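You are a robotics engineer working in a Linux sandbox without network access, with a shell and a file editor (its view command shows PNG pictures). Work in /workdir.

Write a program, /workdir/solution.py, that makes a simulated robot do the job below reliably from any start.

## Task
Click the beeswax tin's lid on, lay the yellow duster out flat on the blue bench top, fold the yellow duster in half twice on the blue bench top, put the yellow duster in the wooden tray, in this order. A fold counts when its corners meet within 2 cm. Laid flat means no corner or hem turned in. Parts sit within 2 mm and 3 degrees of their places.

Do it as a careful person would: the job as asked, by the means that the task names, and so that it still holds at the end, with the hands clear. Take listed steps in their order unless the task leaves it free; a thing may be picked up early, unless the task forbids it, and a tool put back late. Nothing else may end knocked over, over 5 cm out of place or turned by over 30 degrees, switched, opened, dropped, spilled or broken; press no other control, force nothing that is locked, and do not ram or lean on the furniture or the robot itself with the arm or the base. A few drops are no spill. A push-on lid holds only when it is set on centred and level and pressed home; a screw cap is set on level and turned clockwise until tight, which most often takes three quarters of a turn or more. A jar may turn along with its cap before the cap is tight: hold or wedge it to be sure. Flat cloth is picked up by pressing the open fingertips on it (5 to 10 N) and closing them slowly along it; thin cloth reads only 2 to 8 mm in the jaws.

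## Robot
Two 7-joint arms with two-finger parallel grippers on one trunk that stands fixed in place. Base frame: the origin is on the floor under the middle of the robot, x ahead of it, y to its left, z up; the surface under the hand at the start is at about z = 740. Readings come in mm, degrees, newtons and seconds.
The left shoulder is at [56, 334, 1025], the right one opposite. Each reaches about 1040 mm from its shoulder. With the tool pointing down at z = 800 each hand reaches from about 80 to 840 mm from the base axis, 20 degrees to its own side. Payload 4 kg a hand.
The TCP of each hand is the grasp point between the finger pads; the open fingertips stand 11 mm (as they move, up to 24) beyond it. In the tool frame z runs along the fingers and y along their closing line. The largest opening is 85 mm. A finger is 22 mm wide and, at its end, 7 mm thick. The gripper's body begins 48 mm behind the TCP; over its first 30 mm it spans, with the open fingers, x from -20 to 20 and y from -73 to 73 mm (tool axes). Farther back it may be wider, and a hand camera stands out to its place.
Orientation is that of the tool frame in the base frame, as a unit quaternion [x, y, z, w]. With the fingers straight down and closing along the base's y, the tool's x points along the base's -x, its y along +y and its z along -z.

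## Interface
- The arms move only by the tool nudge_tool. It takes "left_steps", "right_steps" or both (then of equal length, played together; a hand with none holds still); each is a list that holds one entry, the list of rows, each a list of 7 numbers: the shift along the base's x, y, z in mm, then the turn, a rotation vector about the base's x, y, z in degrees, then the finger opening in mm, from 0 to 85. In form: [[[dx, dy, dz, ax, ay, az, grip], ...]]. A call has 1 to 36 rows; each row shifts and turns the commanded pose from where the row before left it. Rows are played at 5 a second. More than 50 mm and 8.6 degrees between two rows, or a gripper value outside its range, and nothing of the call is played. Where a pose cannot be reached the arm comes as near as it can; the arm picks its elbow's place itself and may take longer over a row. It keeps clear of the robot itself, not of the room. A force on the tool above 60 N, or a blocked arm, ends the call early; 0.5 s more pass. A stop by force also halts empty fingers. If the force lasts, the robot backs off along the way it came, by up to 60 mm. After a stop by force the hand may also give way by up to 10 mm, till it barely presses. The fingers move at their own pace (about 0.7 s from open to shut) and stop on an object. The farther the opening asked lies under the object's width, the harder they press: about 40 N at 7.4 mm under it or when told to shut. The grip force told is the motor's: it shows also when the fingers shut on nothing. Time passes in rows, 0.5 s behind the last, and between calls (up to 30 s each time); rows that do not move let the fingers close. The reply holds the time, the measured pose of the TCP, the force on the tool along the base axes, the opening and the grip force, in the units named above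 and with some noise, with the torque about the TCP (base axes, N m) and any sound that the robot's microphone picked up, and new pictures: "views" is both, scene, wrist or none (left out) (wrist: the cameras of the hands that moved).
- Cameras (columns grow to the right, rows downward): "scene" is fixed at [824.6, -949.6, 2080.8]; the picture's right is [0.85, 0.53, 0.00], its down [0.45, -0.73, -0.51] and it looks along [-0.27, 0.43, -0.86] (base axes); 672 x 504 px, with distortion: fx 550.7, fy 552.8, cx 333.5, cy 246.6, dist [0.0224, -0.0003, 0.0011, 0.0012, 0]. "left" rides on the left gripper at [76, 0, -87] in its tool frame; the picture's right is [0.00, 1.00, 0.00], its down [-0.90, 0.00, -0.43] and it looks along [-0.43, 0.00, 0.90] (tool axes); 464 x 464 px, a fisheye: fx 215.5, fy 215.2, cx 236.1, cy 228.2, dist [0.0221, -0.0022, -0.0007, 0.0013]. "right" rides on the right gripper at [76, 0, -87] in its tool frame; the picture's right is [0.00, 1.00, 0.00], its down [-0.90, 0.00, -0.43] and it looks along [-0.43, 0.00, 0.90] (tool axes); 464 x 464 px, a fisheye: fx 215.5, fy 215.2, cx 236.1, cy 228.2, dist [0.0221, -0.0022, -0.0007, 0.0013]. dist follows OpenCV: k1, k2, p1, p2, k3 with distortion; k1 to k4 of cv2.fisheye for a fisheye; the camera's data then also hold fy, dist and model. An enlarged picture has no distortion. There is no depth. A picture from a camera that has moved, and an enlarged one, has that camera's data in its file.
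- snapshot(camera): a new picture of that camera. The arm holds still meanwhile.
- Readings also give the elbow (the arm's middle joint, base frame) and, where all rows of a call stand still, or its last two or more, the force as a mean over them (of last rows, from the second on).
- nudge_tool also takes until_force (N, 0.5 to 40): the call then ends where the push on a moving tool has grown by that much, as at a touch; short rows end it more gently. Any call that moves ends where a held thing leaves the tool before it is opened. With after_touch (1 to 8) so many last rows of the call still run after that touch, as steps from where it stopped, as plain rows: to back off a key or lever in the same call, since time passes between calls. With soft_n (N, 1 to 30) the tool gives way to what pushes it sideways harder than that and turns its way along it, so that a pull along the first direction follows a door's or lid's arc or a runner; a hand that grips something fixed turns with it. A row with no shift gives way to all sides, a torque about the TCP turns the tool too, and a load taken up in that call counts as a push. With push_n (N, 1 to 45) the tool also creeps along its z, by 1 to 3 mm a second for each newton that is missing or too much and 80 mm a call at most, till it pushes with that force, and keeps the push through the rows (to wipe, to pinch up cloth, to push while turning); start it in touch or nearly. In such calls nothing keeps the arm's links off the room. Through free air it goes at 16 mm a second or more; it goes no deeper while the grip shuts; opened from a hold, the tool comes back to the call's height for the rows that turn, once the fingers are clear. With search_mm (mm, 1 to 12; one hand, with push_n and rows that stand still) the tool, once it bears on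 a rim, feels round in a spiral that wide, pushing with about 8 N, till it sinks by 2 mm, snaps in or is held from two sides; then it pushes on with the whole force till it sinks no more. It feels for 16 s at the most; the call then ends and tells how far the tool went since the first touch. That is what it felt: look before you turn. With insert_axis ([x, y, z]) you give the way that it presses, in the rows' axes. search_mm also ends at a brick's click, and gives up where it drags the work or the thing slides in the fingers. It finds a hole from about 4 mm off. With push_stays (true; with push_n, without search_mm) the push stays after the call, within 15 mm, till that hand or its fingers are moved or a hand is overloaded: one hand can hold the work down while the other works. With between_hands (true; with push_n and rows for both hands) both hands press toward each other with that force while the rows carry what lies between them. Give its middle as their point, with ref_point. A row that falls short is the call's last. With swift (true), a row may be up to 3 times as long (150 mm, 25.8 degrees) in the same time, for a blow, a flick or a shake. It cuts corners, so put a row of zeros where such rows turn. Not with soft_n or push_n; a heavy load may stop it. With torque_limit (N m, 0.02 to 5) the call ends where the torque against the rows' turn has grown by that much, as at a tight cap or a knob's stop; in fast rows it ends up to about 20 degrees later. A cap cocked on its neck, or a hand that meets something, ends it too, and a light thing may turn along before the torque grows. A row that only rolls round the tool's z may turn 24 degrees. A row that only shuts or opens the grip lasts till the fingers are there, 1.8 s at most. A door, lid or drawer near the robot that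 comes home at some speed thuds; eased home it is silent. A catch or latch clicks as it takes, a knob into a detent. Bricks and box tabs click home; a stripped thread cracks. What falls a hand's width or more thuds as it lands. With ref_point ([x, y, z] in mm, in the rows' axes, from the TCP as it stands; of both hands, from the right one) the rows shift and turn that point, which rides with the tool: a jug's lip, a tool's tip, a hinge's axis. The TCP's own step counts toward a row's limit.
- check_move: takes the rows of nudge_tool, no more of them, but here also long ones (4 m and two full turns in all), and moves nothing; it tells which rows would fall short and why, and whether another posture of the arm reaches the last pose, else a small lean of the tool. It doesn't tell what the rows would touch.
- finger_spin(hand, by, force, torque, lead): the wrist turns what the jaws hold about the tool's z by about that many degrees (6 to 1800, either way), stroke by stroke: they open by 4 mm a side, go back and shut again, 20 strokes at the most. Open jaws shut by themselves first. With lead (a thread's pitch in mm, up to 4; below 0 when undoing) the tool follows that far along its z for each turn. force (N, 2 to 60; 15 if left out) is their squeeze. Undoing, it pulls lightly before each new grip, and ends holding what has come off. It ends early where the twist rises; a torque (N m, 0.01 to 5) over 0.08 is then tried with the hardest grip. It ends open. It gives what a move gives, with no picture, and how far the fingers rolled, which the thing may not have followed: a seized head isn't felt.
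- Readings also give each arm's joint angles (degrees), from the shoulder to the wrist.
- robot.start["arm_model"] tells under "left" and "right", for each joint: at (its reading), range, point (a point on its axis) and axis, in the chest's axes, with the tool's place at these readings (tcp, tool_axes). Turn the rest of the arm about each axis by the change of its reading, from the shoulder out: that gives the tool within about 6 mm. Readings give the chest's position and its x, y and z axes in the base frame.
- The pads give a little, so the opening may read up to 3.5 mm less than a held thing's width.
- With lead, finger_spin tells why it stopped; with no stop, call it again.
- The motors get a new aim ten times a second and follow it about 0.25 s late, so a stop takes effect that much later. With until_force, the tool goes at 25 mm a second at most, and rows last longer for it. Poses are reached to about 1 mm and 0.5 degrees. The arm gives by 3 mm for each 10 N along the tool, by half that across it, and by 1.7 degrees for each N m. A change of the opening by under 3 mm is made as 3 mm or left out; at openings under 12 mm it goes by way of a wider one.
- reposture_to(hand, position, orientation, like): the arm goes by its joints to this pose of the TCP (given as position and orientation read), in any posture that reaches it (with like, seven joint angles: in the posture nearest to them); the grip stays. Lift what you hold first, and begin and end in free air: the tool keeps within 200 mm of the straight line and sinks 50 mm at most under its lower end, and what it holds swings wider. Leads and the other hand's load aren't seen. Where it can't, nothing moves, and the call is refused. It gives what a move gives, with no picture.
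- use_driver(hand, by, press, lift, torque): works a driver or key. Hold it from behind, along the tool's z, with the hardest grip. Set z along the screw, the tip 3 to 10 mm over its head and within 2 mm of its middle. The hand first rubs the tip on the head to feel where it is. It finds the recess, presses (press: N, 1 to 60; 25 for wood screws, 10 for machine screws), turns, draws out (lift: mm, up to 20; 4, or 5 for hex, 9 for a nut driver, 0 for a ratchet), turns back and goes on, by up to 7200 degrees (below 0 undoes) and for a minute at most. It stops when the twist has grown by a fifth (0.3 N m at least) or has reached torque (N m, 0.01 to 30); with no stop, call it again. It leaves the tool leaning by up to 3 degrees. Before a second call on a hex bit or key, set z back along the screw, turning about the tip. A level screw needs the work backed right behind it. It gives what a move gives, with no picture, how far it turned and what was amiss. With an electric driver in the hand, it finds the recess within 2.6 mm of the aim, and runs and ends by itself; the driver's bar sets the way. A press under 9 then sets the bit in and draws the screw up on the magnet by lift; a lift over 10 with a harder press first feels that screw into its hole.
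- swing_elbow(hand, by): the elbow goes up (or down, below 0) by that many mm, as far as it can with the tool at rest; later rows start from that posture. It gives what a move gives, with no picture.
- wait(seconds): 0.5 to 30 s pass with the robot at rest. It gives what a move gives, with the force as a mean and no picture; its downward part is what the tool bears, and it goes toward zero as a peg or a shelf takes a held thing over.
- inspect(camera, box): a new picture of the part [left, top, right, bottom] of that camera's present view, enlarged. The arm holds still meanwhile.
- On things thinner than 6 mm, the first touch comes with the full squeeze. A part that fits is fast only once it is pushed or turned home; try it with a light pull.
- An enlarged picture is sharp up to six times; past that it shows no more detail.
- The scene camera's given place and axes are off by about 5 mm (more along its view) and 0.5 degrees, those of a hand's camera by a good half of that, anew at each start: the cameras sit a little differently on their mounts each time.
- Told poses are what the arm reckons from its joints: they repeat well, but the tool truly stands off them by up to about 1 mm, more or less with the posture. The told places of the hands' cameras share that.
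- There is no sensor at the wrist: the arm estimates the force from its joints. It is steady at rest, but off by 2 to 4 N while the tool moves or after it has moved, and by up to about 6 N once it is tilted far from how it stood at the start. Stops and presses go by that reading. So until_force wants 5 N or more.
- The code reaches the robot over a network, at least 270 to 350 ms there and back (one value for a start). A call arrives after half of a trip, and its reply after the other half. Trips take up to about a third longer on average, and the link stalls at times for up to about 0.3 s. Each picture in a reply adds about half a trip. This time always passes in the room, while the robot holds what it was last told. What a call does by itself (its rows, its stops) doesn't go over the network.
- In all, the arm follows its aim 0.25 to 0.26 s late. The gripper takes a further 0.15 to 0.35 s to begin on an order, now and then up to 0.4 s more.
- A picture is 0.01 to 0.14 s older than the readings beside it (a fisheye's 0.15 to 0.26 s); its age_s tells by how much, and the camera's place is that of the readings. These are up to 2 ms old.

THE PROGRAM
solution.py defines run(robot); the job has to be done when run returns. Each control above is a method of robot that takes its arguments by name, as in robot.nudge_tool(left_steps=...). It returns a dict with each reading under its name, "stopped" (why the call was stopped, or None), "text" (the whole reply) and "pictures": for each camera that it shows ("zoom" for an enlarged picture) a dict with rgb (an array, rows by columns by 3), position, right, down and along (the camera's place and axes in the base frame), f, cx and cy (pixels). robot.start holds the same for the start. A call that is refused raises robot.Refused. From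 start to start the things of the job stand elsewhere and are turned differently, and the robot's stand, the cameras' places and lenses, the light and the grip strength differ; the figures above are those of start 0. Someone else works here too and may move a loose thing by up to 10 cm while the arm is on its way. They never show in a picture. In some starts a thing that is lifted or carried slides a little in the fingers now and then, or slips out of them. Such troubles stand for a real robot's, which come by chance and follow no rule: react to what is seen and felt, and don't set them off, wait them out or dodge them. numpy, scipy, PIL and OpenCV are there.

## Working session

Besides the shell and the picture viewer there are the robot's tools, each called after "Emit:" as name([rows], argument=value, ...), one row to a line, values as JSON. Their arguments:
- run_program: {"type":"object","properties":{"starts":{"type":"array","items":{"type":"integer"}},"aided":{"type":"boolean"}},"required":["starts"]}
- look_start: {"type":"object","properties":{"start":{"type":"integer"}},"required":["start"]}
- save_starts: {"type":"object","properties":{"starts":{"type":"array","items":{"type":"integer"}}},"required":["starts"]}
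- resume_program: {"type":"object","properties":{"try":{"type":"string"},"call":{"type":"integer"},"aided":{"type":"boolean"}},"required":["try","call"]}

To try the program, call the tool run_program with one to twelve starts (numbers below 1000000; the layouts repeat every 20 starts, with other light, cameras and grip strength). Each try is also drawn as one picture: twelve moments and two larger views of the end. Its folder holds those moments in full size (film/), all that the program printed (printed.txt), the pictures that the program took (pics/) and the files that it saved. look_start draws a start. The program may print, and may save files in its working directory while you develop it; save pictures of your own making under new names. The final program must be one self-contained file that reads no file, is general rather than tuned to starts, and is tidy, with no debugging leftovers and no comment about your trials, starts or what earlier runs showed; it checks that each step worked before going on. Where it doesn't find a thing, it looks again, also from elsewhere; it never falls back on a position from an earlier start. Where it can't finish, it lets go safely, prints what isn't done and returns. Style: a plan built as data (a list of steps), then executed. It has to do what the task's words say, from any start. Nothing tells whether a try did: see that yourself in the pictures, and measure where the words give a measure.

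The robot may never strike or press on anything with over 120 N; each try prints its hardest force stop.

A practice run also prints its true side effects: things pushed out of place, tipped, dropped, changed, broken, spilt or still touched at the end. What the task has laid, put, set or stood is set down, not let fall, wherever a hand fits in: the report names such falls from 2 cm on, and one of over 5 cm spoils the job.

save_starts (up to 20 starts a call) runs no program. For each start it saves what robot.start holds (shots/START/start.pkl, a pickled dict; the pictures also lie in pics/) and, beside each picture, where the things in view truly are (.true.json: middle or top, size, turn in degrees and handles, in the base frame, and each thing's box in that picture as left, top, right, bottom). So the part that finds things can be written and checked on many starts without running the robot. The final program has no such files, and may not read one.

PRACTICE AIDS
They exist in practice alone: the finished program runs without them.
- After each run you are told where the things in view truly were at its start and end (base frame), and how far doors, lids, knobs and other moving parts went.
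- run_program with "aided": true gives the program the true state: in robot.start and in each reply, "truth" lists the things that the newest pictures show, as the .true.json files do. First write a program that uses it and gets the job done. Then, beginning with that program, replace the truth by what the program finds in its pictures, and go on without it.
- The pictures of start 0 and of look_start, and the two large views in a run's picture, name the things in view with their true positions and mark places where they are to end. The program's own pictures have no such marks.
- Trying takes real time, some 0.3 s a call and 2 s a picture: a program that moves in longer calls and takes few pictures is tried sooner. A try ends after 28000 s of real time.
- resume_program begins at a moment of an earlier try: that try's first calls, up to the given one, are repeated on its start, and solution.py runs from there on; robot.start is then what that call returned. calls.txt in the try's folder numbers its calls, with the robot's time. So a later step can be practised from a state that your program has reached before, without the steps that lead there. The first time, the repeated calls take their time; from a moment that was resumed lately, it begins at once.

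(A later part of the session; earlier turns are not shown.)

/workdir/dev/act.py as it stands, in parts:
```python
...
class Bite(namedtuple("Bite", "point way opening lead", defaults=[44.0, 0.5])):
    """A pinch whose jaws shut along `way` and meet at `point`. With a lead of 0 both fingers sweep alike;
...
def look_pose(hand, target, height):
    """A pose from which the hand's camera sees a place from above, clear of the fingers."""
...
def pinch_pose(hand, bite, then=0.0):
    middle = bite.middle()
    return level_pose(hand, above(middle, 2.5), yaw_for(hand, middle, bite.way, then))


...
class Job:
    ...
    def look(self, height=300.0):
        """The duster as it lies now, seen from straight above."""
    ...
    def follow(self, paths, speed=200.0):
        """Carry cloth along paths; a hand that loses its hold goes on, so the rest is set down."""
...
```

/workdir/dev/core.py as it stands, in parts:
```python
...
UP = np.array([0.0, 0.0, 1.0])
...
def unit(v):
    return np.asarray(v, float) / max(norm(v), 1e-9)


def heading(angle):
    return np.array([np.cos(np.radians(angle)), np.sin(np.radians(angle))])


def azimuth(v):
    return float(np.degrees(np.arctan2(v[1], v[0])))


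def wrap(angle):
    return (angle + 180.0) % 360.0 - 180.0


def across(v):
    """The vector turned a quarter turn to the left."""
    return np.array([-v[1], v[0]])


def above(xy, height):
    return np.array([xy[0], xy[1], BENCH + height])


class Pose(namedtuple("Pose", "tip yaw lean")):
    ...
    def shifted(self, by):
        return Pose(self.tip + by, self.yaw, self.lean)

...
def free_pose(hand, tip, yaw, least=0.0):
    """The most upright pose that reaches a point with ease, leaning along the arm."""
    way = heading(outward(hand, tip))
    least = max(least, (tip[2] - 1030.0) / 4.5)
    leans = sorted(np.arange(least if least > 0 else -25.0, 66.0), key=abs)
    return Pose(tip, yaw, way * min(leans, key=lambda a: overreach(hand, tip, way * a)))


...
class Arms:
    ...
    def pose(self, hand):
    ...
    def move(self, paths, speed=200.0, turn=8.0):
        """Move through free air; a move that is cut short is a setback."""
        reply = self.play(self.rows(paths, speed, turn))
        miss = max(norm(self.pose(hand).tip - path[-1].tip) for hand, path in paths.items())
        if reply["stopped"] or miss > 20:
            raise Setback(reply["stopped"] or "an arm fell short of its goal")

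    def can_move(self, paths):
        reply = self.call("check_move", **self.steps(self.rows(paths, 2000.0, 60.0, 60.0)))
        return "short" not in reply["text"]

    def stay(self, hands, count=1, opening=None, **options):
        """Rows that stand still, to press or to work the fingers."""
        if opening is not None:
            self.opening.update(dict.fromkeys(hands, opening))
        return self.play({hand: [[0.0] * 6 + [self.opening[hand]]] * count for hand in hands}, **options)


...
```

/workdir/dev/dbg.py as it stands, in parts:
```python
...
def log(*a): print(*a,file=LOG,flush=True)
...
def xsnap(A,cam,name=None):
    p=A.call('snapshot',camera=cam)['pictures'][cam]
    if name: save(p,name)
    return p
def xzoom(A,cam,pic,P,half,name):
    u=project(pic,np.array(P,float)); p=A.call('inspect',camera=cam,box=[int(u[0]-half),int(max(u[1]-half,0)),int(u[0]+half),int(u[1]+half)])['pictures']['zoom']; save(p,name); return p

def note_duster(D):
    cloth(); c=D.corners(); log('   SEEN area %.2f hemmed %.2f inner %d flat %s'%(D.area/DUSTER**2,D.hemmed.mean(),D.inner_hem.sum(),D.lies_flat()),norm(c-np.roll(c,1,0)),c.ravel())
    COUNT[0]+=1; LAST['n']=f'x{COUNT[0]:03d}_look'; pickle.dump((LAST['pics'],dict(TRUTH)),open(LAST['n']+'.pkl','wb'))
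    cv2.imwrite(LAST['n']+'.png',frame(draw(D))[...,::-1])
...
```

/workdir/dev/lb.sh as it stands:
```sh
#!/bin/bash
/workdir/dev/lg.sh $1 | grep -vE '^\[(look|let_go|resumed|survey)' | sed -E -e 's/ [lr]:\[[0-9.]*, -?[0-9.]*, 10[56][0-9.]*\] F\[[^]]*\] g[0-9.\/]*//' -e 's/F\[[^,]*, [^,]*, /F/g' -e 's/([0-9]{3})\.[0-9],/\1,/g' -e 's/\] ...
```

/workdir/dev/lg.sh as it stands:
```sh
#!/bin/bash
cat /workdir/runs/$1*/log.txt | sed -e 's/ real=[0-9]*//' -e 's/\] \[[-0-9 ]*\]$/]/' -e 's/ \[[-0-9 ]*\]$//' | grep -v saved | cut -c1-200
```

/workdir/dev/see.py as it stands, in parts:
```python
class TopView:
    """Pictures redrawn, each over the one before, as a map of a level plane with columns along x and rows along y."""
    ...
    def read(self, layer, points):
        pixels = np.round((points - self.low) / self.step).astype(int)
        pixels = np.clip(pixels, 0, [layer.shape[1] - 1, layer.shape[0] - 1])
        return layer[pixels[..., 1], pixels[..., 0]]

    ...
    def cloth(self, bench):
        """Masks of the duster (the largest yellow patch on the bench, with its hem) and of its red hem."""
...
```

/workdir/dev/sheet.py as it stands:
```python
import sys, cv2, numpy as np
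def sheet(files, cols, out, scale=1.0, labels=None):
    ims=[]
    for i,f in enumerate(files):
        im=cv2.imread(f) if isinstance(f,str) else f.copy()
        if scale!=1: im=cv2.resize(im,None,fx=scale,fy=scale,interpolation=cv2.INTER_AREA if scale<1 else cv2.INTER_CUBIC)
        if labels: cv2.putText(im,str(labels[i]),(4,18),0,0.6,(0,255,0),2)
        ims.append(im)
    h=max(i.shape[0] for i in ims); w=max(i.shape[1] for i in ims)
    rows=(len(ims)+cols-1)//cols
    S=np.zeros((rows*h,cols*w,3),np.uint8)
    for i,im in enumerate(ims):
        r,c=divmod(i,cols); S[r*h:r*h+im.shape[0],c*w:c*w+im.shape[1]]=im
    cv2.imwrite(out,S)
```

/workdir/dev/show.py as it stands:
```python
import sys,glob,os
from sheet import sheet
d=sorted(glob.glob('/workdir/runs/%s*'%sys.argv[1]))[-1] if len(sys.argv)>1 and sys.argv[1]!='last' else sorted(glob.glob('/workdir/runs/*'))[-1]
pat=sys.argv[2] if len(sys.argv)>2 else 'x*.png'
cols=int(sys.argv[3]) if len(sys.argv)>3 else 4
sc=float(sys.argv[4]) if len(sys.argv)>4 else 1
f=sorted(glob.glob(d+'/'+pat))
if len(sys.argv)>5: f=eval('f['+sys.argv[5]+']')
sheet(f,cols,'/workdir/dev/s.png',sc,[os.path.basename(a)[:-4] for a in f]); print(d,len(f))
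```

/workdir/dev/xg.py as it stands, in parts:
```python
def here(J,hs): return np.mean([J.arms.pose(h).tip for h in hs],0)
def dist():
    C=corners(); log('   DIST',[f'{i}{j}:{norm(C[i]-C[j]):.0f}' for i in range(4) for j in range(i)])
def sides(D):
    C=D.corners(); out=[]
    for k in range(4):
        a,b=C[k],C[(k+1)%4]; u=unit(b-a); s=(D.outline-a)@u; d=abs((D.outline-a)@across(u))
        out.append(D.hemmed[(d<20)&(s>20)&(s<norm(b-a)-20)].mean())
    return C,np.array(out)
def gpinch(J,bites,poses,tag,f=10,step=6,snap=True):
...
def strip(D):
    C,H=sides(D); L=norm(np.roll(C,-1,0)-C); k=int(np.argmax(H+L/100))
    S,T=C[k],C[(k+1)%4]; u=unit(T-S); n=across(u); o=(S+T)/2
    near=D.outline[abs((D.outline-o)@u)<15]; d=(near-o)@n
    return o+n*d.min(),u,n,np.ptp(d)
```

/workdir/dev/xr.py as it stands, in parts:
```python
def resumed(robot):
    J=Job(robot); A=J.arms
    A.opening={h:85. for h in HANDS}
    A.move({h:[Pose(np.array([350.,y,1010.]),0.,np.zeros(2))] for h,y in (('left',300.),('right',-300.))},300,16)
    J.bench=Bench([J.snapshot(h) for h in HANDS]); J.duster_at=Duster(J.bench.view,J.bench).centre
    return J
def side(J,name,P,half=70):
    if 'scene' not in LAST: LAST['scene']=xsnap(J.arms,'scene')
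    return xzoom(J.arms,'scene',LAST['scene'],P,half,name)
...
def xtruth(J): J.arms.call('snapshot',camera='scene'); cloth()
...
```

View /workdir/dev/s.png

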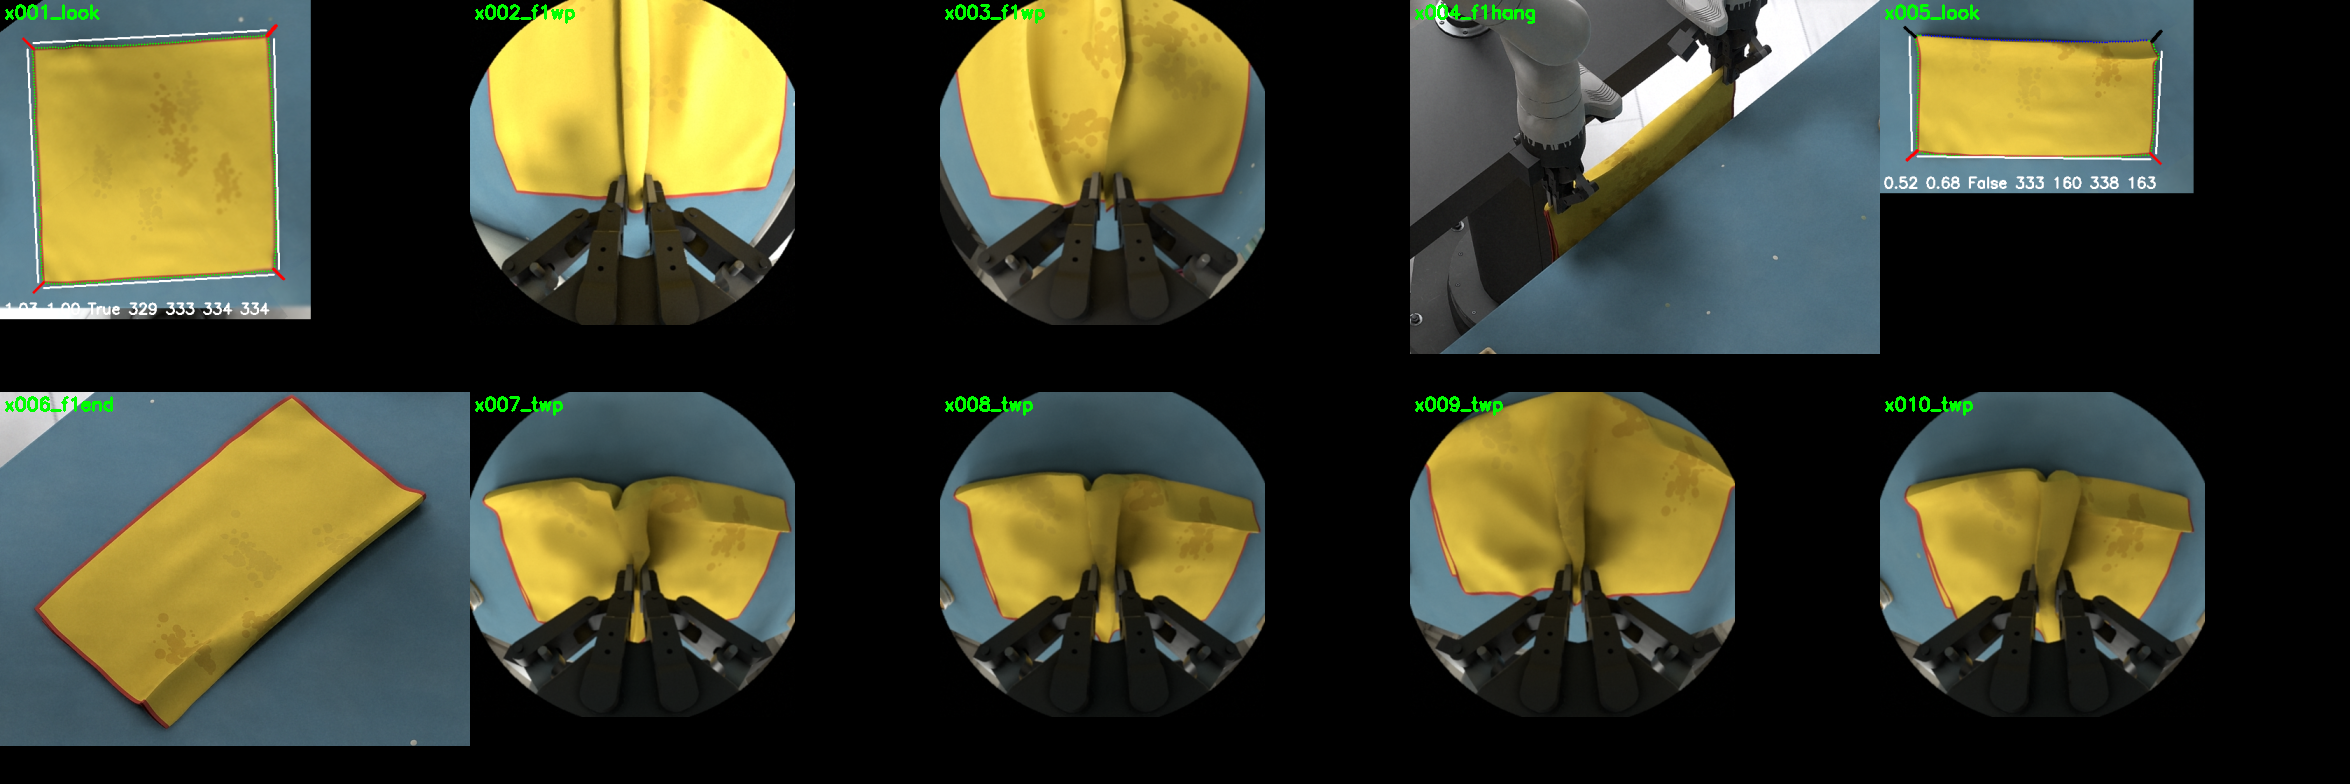

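```bash
cd /workdir/dev
grep -n "" ../runs/023_start7/calls.txt | sed -n '120,136p'
cat >> xg.py <<'E'
def gfold2(J,D,opening=80.,bias=0.,lane=0.,endx=560.):
    A=J.arms; o,u,n,wide=strip(D); log('   strip',o,u,n,wide); h='right'
    opts=[]
    for w in (u,-u):
        b=Bite(o+n*wide/2-w*bias,w,opening,0.); turn=wrap(-azimuth(w)); P=pinch_pose(h,b,turn); opts.append((abs(turn),b,P,turn))
    _,b,P,turn=min(opts,key=lambda o:o[0]); gpinch(J,{h:b},{h:P},'f2',7,20); m=b.point; x0=J.bench.front
    path=[free_pose(h,above(p,z),P.yaw+turn*s) for p,s,z in ((m,0,100),(m,0,180),((x0-40,lane),1,180),((x0-40,lane),1,50),((x0+20,lane),1,45),((endx-20,lane),1,28),((endx,lane),1,12))]
    log('   can',A.can_move({h:path}))
    J.follow({h:path[:3]}); side(J,'f2hang',here(J,[h])-UP*60,45); cloth()
    J.follow({h:path[3:]},150); side(J,'f2down',here(J,[h]),45); cloth()
    A.stay([h],1,34)
    A.move({h:[A.pose(h).shifted(np.r_[45,0,8.]),A.pose(h).shifted(np.r_[50,0,90.])]},[80,200])
    J.duster_at=np.array([endx-50,lane]); D=J.look(); note_duster(D); dist(); side(J,'f2end',above(D.centre,0),35); return D
def gtray(J,D,way,opening=70.,lip=-6):
    A=J.arms; h='right'; C,H=sides(D); log('   sides',H*10)
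    k=int(np.argmax([(C[k]+C[(k+1)%4])@way for k in range(4)])); S=(C[k]+C[(k+1)%4])/2; w=across(unit(C[(k+1)%4]-C[k]))
    near=D.outline[abs((D.outline-S)@across(w))<15]; d=(near-S)@w; S=S+w*d.min(); long=np.ptp(d)
    b=Bite(S+w*(lip+opening),w,opening); t=TRUTH['duster tray']; c0=np.array(t['top'][:2]); tw=heading(t['yaw'])
    turn=wrap(azimuth(-tw)-azimuth(w)); P=pinch_pose(h,b,turn); P=P.shifted(UP*4); free=long-lip-opening; log('   long',long,'free',free)
    gpinch(J,{h:b},{h:P},'T',7,20); side(J,'Tpinch',here(J,[h]),35)
    rim=c0-tw*120; end=c0+tw*(free-long/2)+across(tw)*((S-D.centre)@across(w))
    route=[(b.point,0,40),(b.point+w*30,0,free+50),(rim-tw*45,1,free+50),(rim-tw*45,1,free+14),(rim+tw*20,1,free+8),(rim+tw*60,1,65),(end-tw*20,1,45),(end,1,16)]
    path=[free_pose(h,above(p,z),P.yaw+turn*s) for p,s,z in route]; log('   can',A.can_move({h:path}))
    J.follow({h:path[:4]}); side(J,'Thang',here(J,[h])-UP*60,45); cloth()
    J.follow({h:path[4:6]},120); side(J,'Trim',here(J,[h])-UP*30,45); cloth()
    J.follow({h:path[6:]},120); side(J,'Tdown',above(c0,10),50); cloth()
    A.stay([h],1,36)
    A.move({h:[A.pose(h).shifted(np.r_[tw*40,10.]),A.pose(h).shifted(np.r_[tw*40,90.])]},[80,200])
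    A.opening[h]=85.; A.move({h:[look_pose(h,c0,300)]}); p=xsnap(A,h); xzoom(A,h,p,above(c0,10),85,'Tend'); side(J,'Tend',above(c0,10),50); cloth(); dist()
E
cat > e17.py <<'E'
def run(robot):
    J=resumed(robot); A=J.arms; xtruth(J)
    D=J.look(); note_duster(D)
    D=gfold2(J,D)
    gtray(J,D,heading(0))
E
./mk.sh core.py see.py act.py draw.py dbg.py xr.py xg.py e17.py; python3 -c "import ast;ast.parse(open('../solution.py').read())"
```

```text
120:120 223.6 s check_move
121:121 227.8 s nudge_tool
122:122 228.2 s snapshot
123:123 228.8 s inspect
124:124 232.3 s nudge_tool
125:125 232.7 s snapshot
126:126 235.1 s nudge_tool
127:127 238.0 s nudge_tool
128:128 241.2 s nudge_tool
129:129 241.6 s snapshot
130:130 242.3 s inspect
131:131 242.9 s inspect
132:132 243.5 s inspect
133:133 244.0 s inspect
134:134 244.7 s inspect
135:135 247.0 s nudge_tool
136:136 249.0 s nudge_tool
```

Emit:
resume_program(try="runs/023_start7", call=129, aided=true)

```text
start 7: the program ran to its end; ended at 312 s after 49 calls; force stops 0; side effects: none; picture: runs/024_start7/film.png
truly, at the start (base frame, mm): beeswax tin middle [493.0, 283.0, 754.0], turned -9.0 degrees; beeswax lid middle [410.0, 443.0, 745.0], turned 58.0 degrees; yellow duster middle [425.0, -65.0, 759.0], its own corners [[462.0, -10.0, 741.0], [544.0, -85.0, 741.0], [397.0, -27.0, 789.0], [397.0, 20.0, 741.0]], 22% lying open; blue bench top top [628.0, -10.0, 740.0], turned -90.0 degrees; duster tray top [491.0, -460.0, 745.0], turned -91.0 degrees; pink t-shirt middle [798.0, 425.0, 776.0], its own corners (two of the hem, then the upper outer ends) [[728.0, 423.0, 746.0], [789.0, 424.0, 746.0], [828.0, 329.0, 745.0], [741.0, 506.0, 749.0]], the middle of its top edge [883.0, 427.0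, 747.0], 19% lying open; wash basket middle [793.0, 420.0, 777.0], turned -90.0 degrees
truly, at the end (base frame, mm): beeswax tin middle [493.0, 283.0, 754.0], turned -9.0 degrees; beeswax lid middle [410.0, 443.0, 745.0], turned 58.0 degrees; yellow duster middle [488.0, -443.0, 751.0], its own corners [[584.0, -379.0, 749.0], [560.0, -368.0, 752.0], [565.0, -367.0, 751.0], [568.0, -367.0, 750.0]], 25% lying open; blue bench top top [628.0, -10.0, 740.0], turned -90.0 degrees; duster tray top [491.0, -460.0, 745.0], turned -91.0 degrees; wooden tray middle [491.0, -460.0, 755.0], turned -91.0 degrees; folded pink t-shirt middle [755.0, -435.0, 771.0], turned -89.0 degrees
```

```bash
cd /workdir/dev; ./lb.sh 024 200 | grep -v ropen; python3 show.py 024 'x*.png' 5 0.7
```

```text
   cloth [[459, -167, 742], [471, -170, 741], [476, 166, 741], [465, 161, 750]] 759.0 0.51
   cloth [[459, -167, 742], [471, -170, 741], [476, 166, 741], [465, 161, 750]] 759.0 0.51
   SEEN area 0.52 hemmed 0.67 inner 0 flat False [330.8 161.6 338.5 165.9] [ 463.6 -165.3  625.2 -169.   633.8  169.4  467.9  165.4]
   strip [459.2   0.1] [-0. -1.] [ 1. -0.] 168.3417391979384
[gpinch] t=255.0 #11 r:[543, 0.0, 778.7] F-1.1 g80.1/0.0
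[gpinch] t=256.3 #12 r:[543, -0.6, 765.0] F0.1 g80.1/0.1
[gpinch] t=258.1 #13 r:[544, -0.2, 754.3] F5.7 g80.7/1.4
   right load offset 6 tilt -0.12 -0.11 -0.11 pos err [0.8 0.7]
[gpinch] t=263.8 #14 r:[545, -0.8, 766.0] F6.6 g4.5/20.6
   cloth [[458, -128, 742], [470, -131, 741], [477, 133, 741], [466, 128, 750]] 782.0 0.4
   MOVED [ 39.  39. -33. -33.]
   check: every row is in reach
   can True
[follow] t=268.8 #18 r:[291, -0.2, 938.3] F-0.3 g4.5/21.2
   cloth [[287, 83, 785], [287, 65, 776], [292, 68, 773], [316, 70, 780]] 947.0 0.06
[follow] t=274.0 #21 r:[560, -0.6, 773.4] F0.0 g4.5/20.7
   cloth [[431, 89, 746], [426, 70, 746], [425, 69, 745], [427, 75, 746]] 788.0 0.23
[gfold2] t=276.2 #23 r:[560, -0.2, 774.0] F0.0 g34.5/0.1
[gfold2] t=278.2 #24 r:[611, -0.4, 864.0] F-2.2 g34.5/0.0
   cloth [[431, 89, 746], [426, 70, 746], [425, 69, 745], [427, 75, 746]] 768.0 0.27
   SEEN area 0.27 hemmed 0.54 inner 0 flat False [178.9 159.5 166.4 159.5] [438.4 -88.4 597.4 -75.9 594.9  90.4 435.4  90.4]
   DIST ['10:20', '20:21', '21:2', '30:15', '31:5', '32:6']
   sides [ 0.  0. 10. 10.]
   long 172.2517682596777 free 108.2517682596777
[gpinch] t=284.9 #29 r:[570, 8.1, 783.0] F-0.8 g70.5/0.1
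[gpinch] t=286.1 #30 r:[571, 6.7, 769.5] F-0.9 g70.5/0.1
[gpinch] t=288.0 #31 r:[570, 6.4, 758.0] F7.3 g71.7/2.4
   right load offset 33 tilt 0.24 -0.49 -0.08 pos err [-0.1 -0.4]
[gpinch] t=290.6 #32 r:[536, 7.4, 761.6] F8.7 g40.8/1.6
[gpinch] t=292.4 #33 r:[537, 6.6, 767.0] F5.4 g9.3/20.9
   cloth [[429, 91, 745], [423, 73, 746], [422, 71, 745], [425, 78, 746]] 775.0 0.22
   MOVED [2. 3. 3. 2.]
   check: every row is in reach
   can True
[follow] t=298.1 #38 r:[493, -296, 881.5] F-2.0 g7.5/19.0
   cloth [[575, -274, 748], [550, -287, 742], [557, -306, 741], [561, -315, 742]] 890.0 0.1
[follow] t=300.7 #40 r:[491, -399, 827.7] F0.5 g7.5/19.1
   cloth [[577, -305, 751], [556, -316, 743], [560, -316, 741], [561, -325, 741]] 837.0 0.19
[follow] t=303.2 #42 r:[489, -482, 778.4] F-0.6 g7.5/18.8
   cloth [[584, -377, 750], [560, -368, 752], [565, -367, 751], [568, -367, 750]] 789.0 0.22
[gtray] t=305.2 #44 r:[489, -482, 778.9] F-0.7 g36.9/0.0
[gtray] t=307.3 #45 r:[488, -521, 869.3] F-1.7 g36.9/0.1
[gtray] t=310.1 #46 r:[433, -444, 1062.9] F-0.9 g84.9/0.1
   cloth [[584, -379, 749], [560, -368, 752], [565, -367, 751], [568, -367, 750]] 777.0 0.25
   DIST ['10:27', '20:23', '21:5', '30:20', '31:8', '32:3']
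/workdir/runs/024_start7 13
```

View /workdir/dev/s.png

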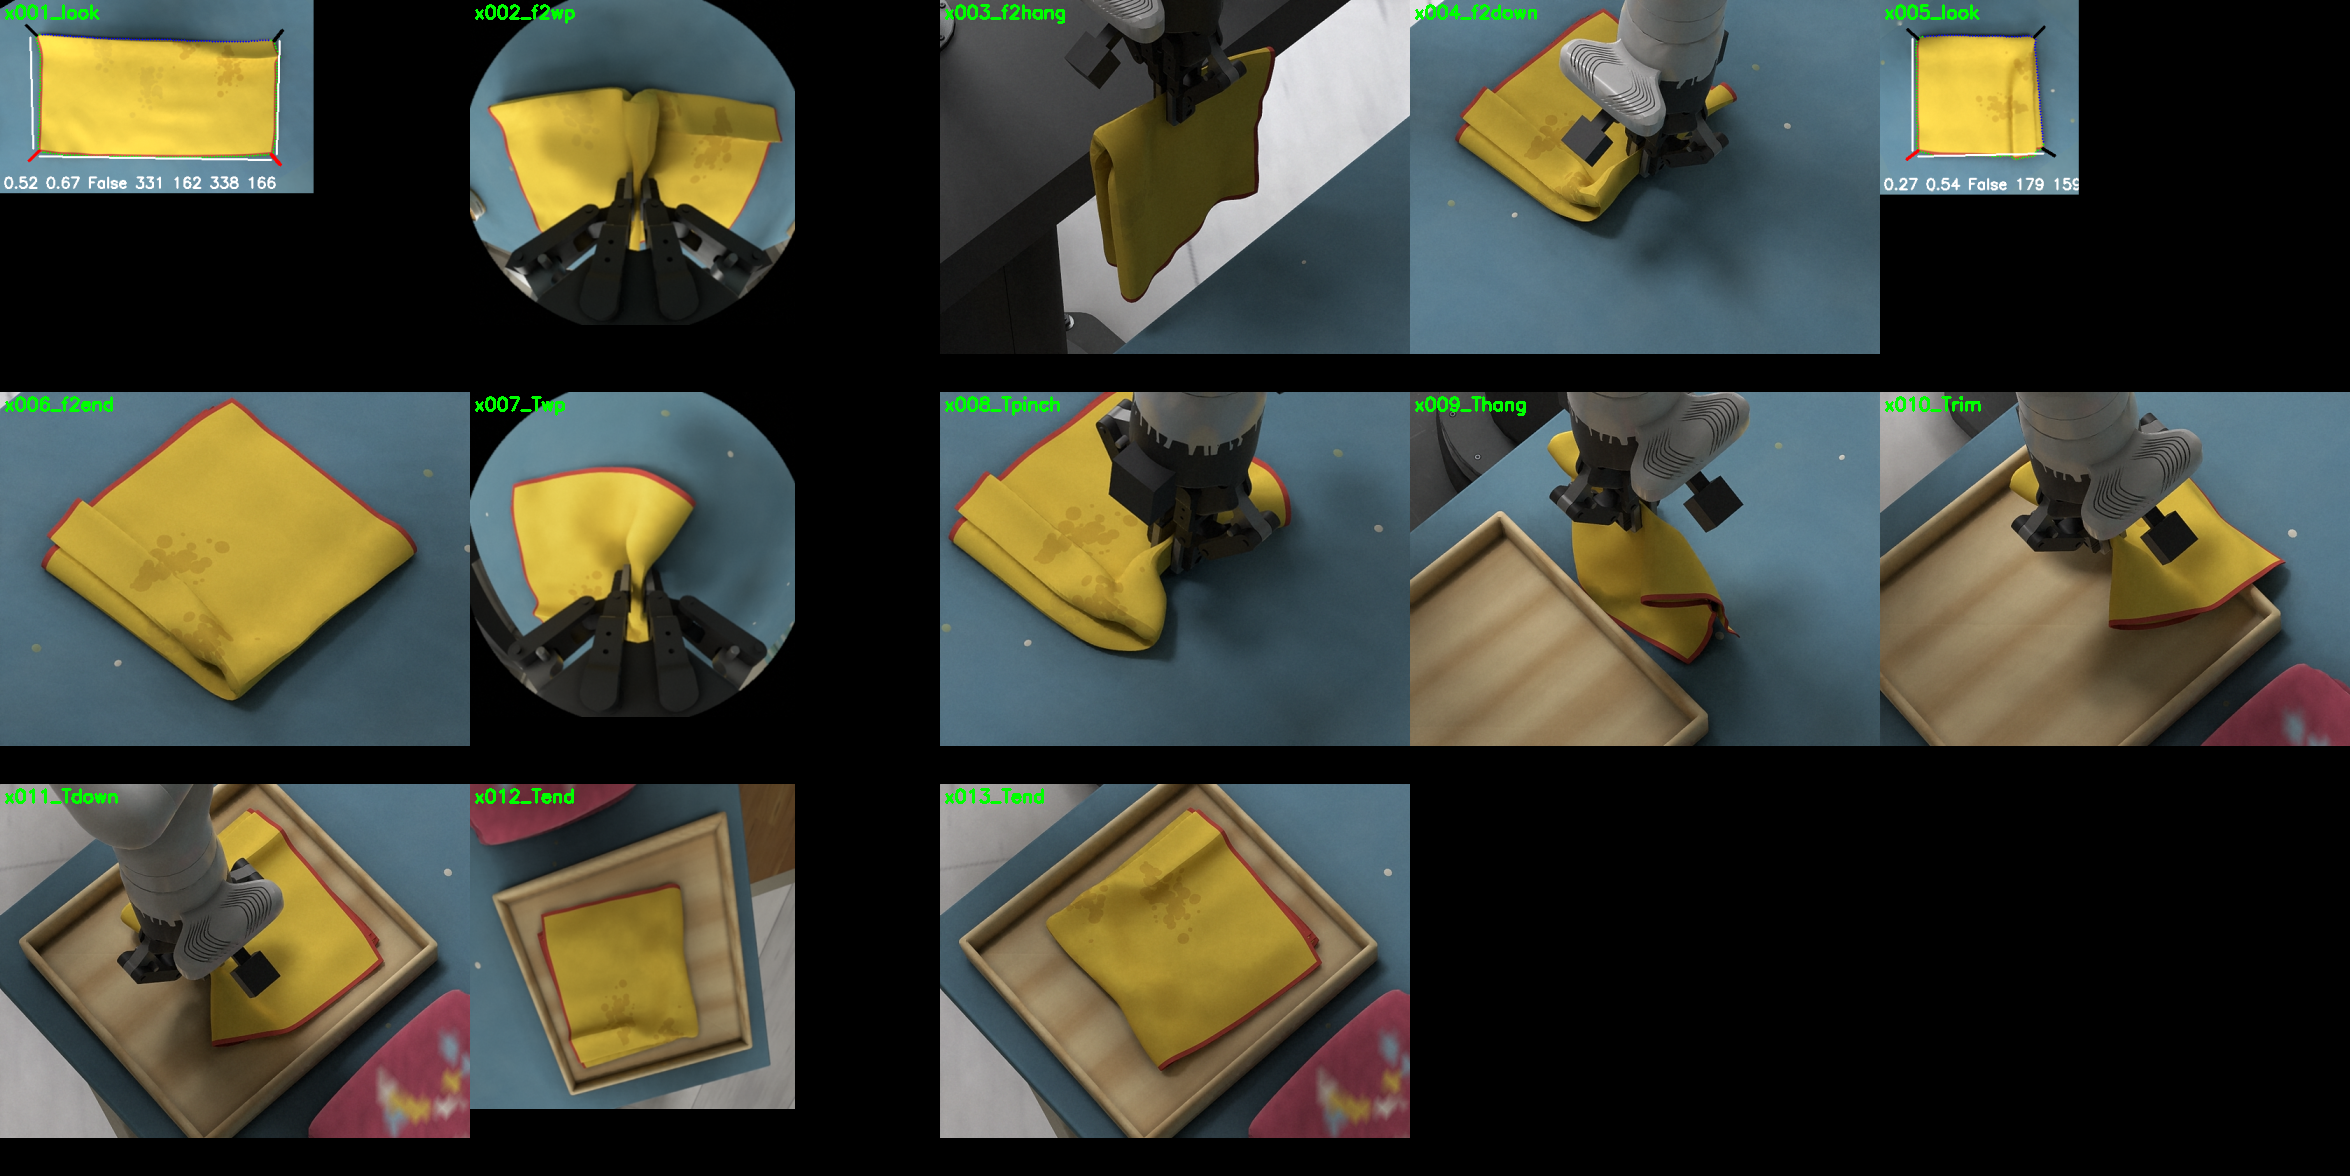

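```bash
cd /workdir/dev
ls ../runs/012_start0/pics | head -12; cat ../runs/012_start0/pics/003*.json 2>/dev/null | head -c 900; cat > pic.py <<'E'
import json,cv2,numpy as np,glob
def load(f):
    j=json.load(open(f[:-4]+'.json')); p=dict(j); p['rgb']=cv2.imread(f)[...,::-1].copy(); return p
def truth(s):
    T={}
    for f in glob.glob(f'/workdir/shots/{s%20}/pics/*.true.json'):
        for t in json.load(open(f))['things']: T[t['name']]=t
    return T
E
```

```text
000_left.json
000_left.png
000_right.json
000_right.png
000_scene.json
000_scene.png
005_left.json
005_left.png
006_right.json
006_right.png
008_right.json
008_right.png
```

```bash
cd /workdir/dev; cat ../runs/012_start0/pics/005_left.json; python3 - <<'E'
exec(open('core.py').read()+open('see.py').read()); from pic import *
rows=[]
for s in range(8):
    T=truth(s); p=load(f'../runs/012_start{s}/pics/005_left.png'); q=load(f'../runs/012_start{s}/pics/006_right.png')
    if 'fx' in p: p['f']=p['fx']; q['f']=q['fx']
    ims=[]
    for n,h in (('beeswax tin',28),('beeswax lid',11)):
        c=np.array(T[n]['centre'][:2]); v=TopView([p],c-70,c+70,0.6,h); ims.append(v.rgb[:233,:233].transpose(1,0,2)[::-1,::-1])
    c=np.array(T['duster tray']['top'][:2]); v=TopView([q],c-233,c+233,2,30); ims.append(v.rgb[:233,:233].transpose(1,0,2)[::-1,::-1])
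    rows.append(np.vstack(ims))
cv2.imwrite('s.png',np.hstack(rows)[...,::-1])
E
```

```text
{"position": [428.5, 379.1, 1119.5], "right": [-0.0053, -1.0, -0.0021], "down": [-0.8999, 0.0039, 0.4361], "along": [-0.4361, 0.0042, -0.8999], "f": 215.5, "cx": 236.1, "cy": 228.2, "fy": 215.2, "dist": [0.0221, -0.0022, -0.0007, 0.0013], "model": "fisheye", "age_s": 0.229}
```

View /workdir/dev/s.png

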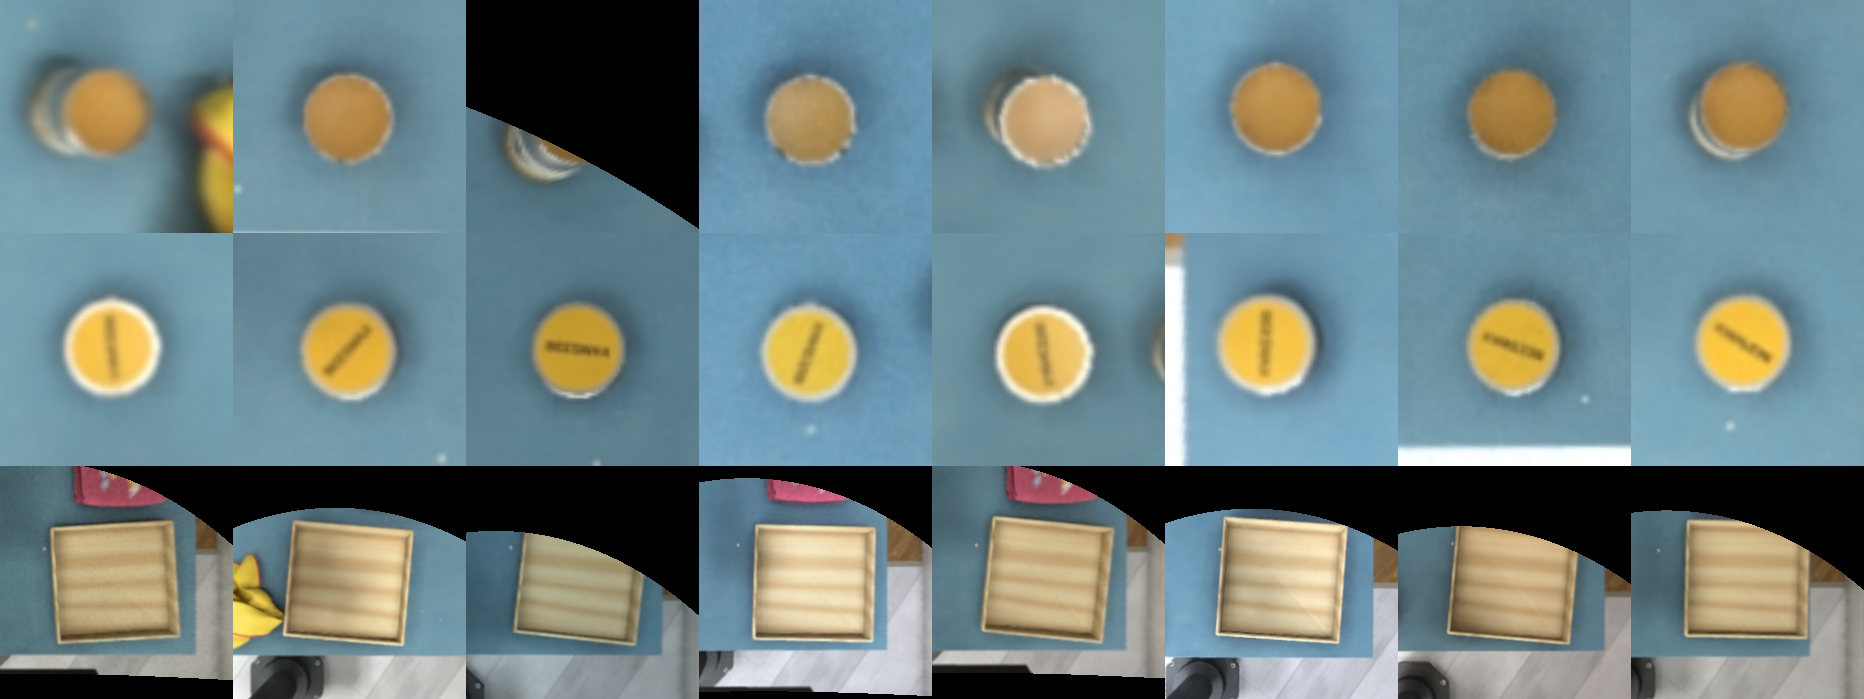

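```bash
cd /workdir/dev; cat kin.py; python3 - <<'E'
import pickle,numpy as np
S=pickle.load(open('../shots/0/start.pkl','rb')); m=S['arm_model']['left']
print({k:(v if k!='joints' else '') for k,v in m.items()} if isinstance(m,dict) else m)
for j in m['joints']: print(j)
print([k for k in S])
E
grep -h "heard\|snap" ../runs/00[2-5]*/printed.txt | head -5
```

```text
import numpy as np, pickle
from scipy.spatial.transform import Rotation as Rot
from scipy.optimize import least_squares
S=pickle.load(open('/workdir/shots/0/start.pkl','rb')); M=S['arm_model']; CH=np.array(S['chest position'])
def fk(h,q):
    m=M[h]; R=np.eye(3); t=np.zeros(3); pts=[]; ax=[]
    for i in range(7):
        p=R@np.array(m['point'][i])+t; a=R@np.array(m['axis'][i]); pts.append(p+CH); ax.append(a)
        r=Rot.from_rotvec(a*np.radians(q[i]-m['at'][i])).as_matrix()
        R=r@R; t=r@(t-p)+p
    return R@np.array(m['tcp'])+t+CH, R@np.array(m['tool_axes']).T, np.array(pts), np.array(ax)
def ik(h,p,R,q0=None):
    m=M[h]; q0=np.array(m['at'] if q0 is None else q0,float); lo,hi=np.array(m['range']).T
    def f(q):
        P,Q,_,_=fk(h,q)
        return np.r_[P-p,Rot.from_matrix(Q@R.as_matrix().T).as_rotvec()*300,(q-q0)*0.01]
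    r=least_squares(f,np.clip(q0,lo+1,hi-1),bounds=(lo,hi),max_nfev=60)
    return r.x, np.linalg.norm(r.fun[:6])
{'at': [-44.81, 28.64, -74.05, 92.89, 27.96, 79.81, 147.45], 'range': [[-175.0, 175.0], [-126.0, 126.0], [-175.0, 175.0], [2.0, 145.0], [-175.0, 175.0], [-117.0, 117.0], [-175.0, 175.0]], 'point': [[60.0, 330.0, -128.4], [56.2, 333.8, 0.0], [123.3, 409.4, 184.6], [192.2, 475.4, 372.2], [362.7, 360.2, 338.5], [450.6, 304.1, 319.9], [450.7, 303.9, 152.4]], 'axis': [[0.0, 0.0, -1.0], [-0.7047, 0.7095, 0.0], [0.3401, 0.3378, 0.8776], [0.4051, 0.7896, -0.4609], [0.8304, -0.5286, -0.1758], [0.5371, 0.8435, 0.0007], [0.0014, 0.0, -1.0]], 'slides': [False, False, False, False, False, False, False], 'tcp': [450.9, 303.9, 10.4], 'tool_axes': [[-1.0, -0.0012, -0.0014], [-0.0012, 1.0, 0.0], [0.0014, 0.0, -1.0]]}
     > heard: snapTraceback (most recent call last):
  File "<stdin>", line 4, in <module>
KeyError: 'joints'
```

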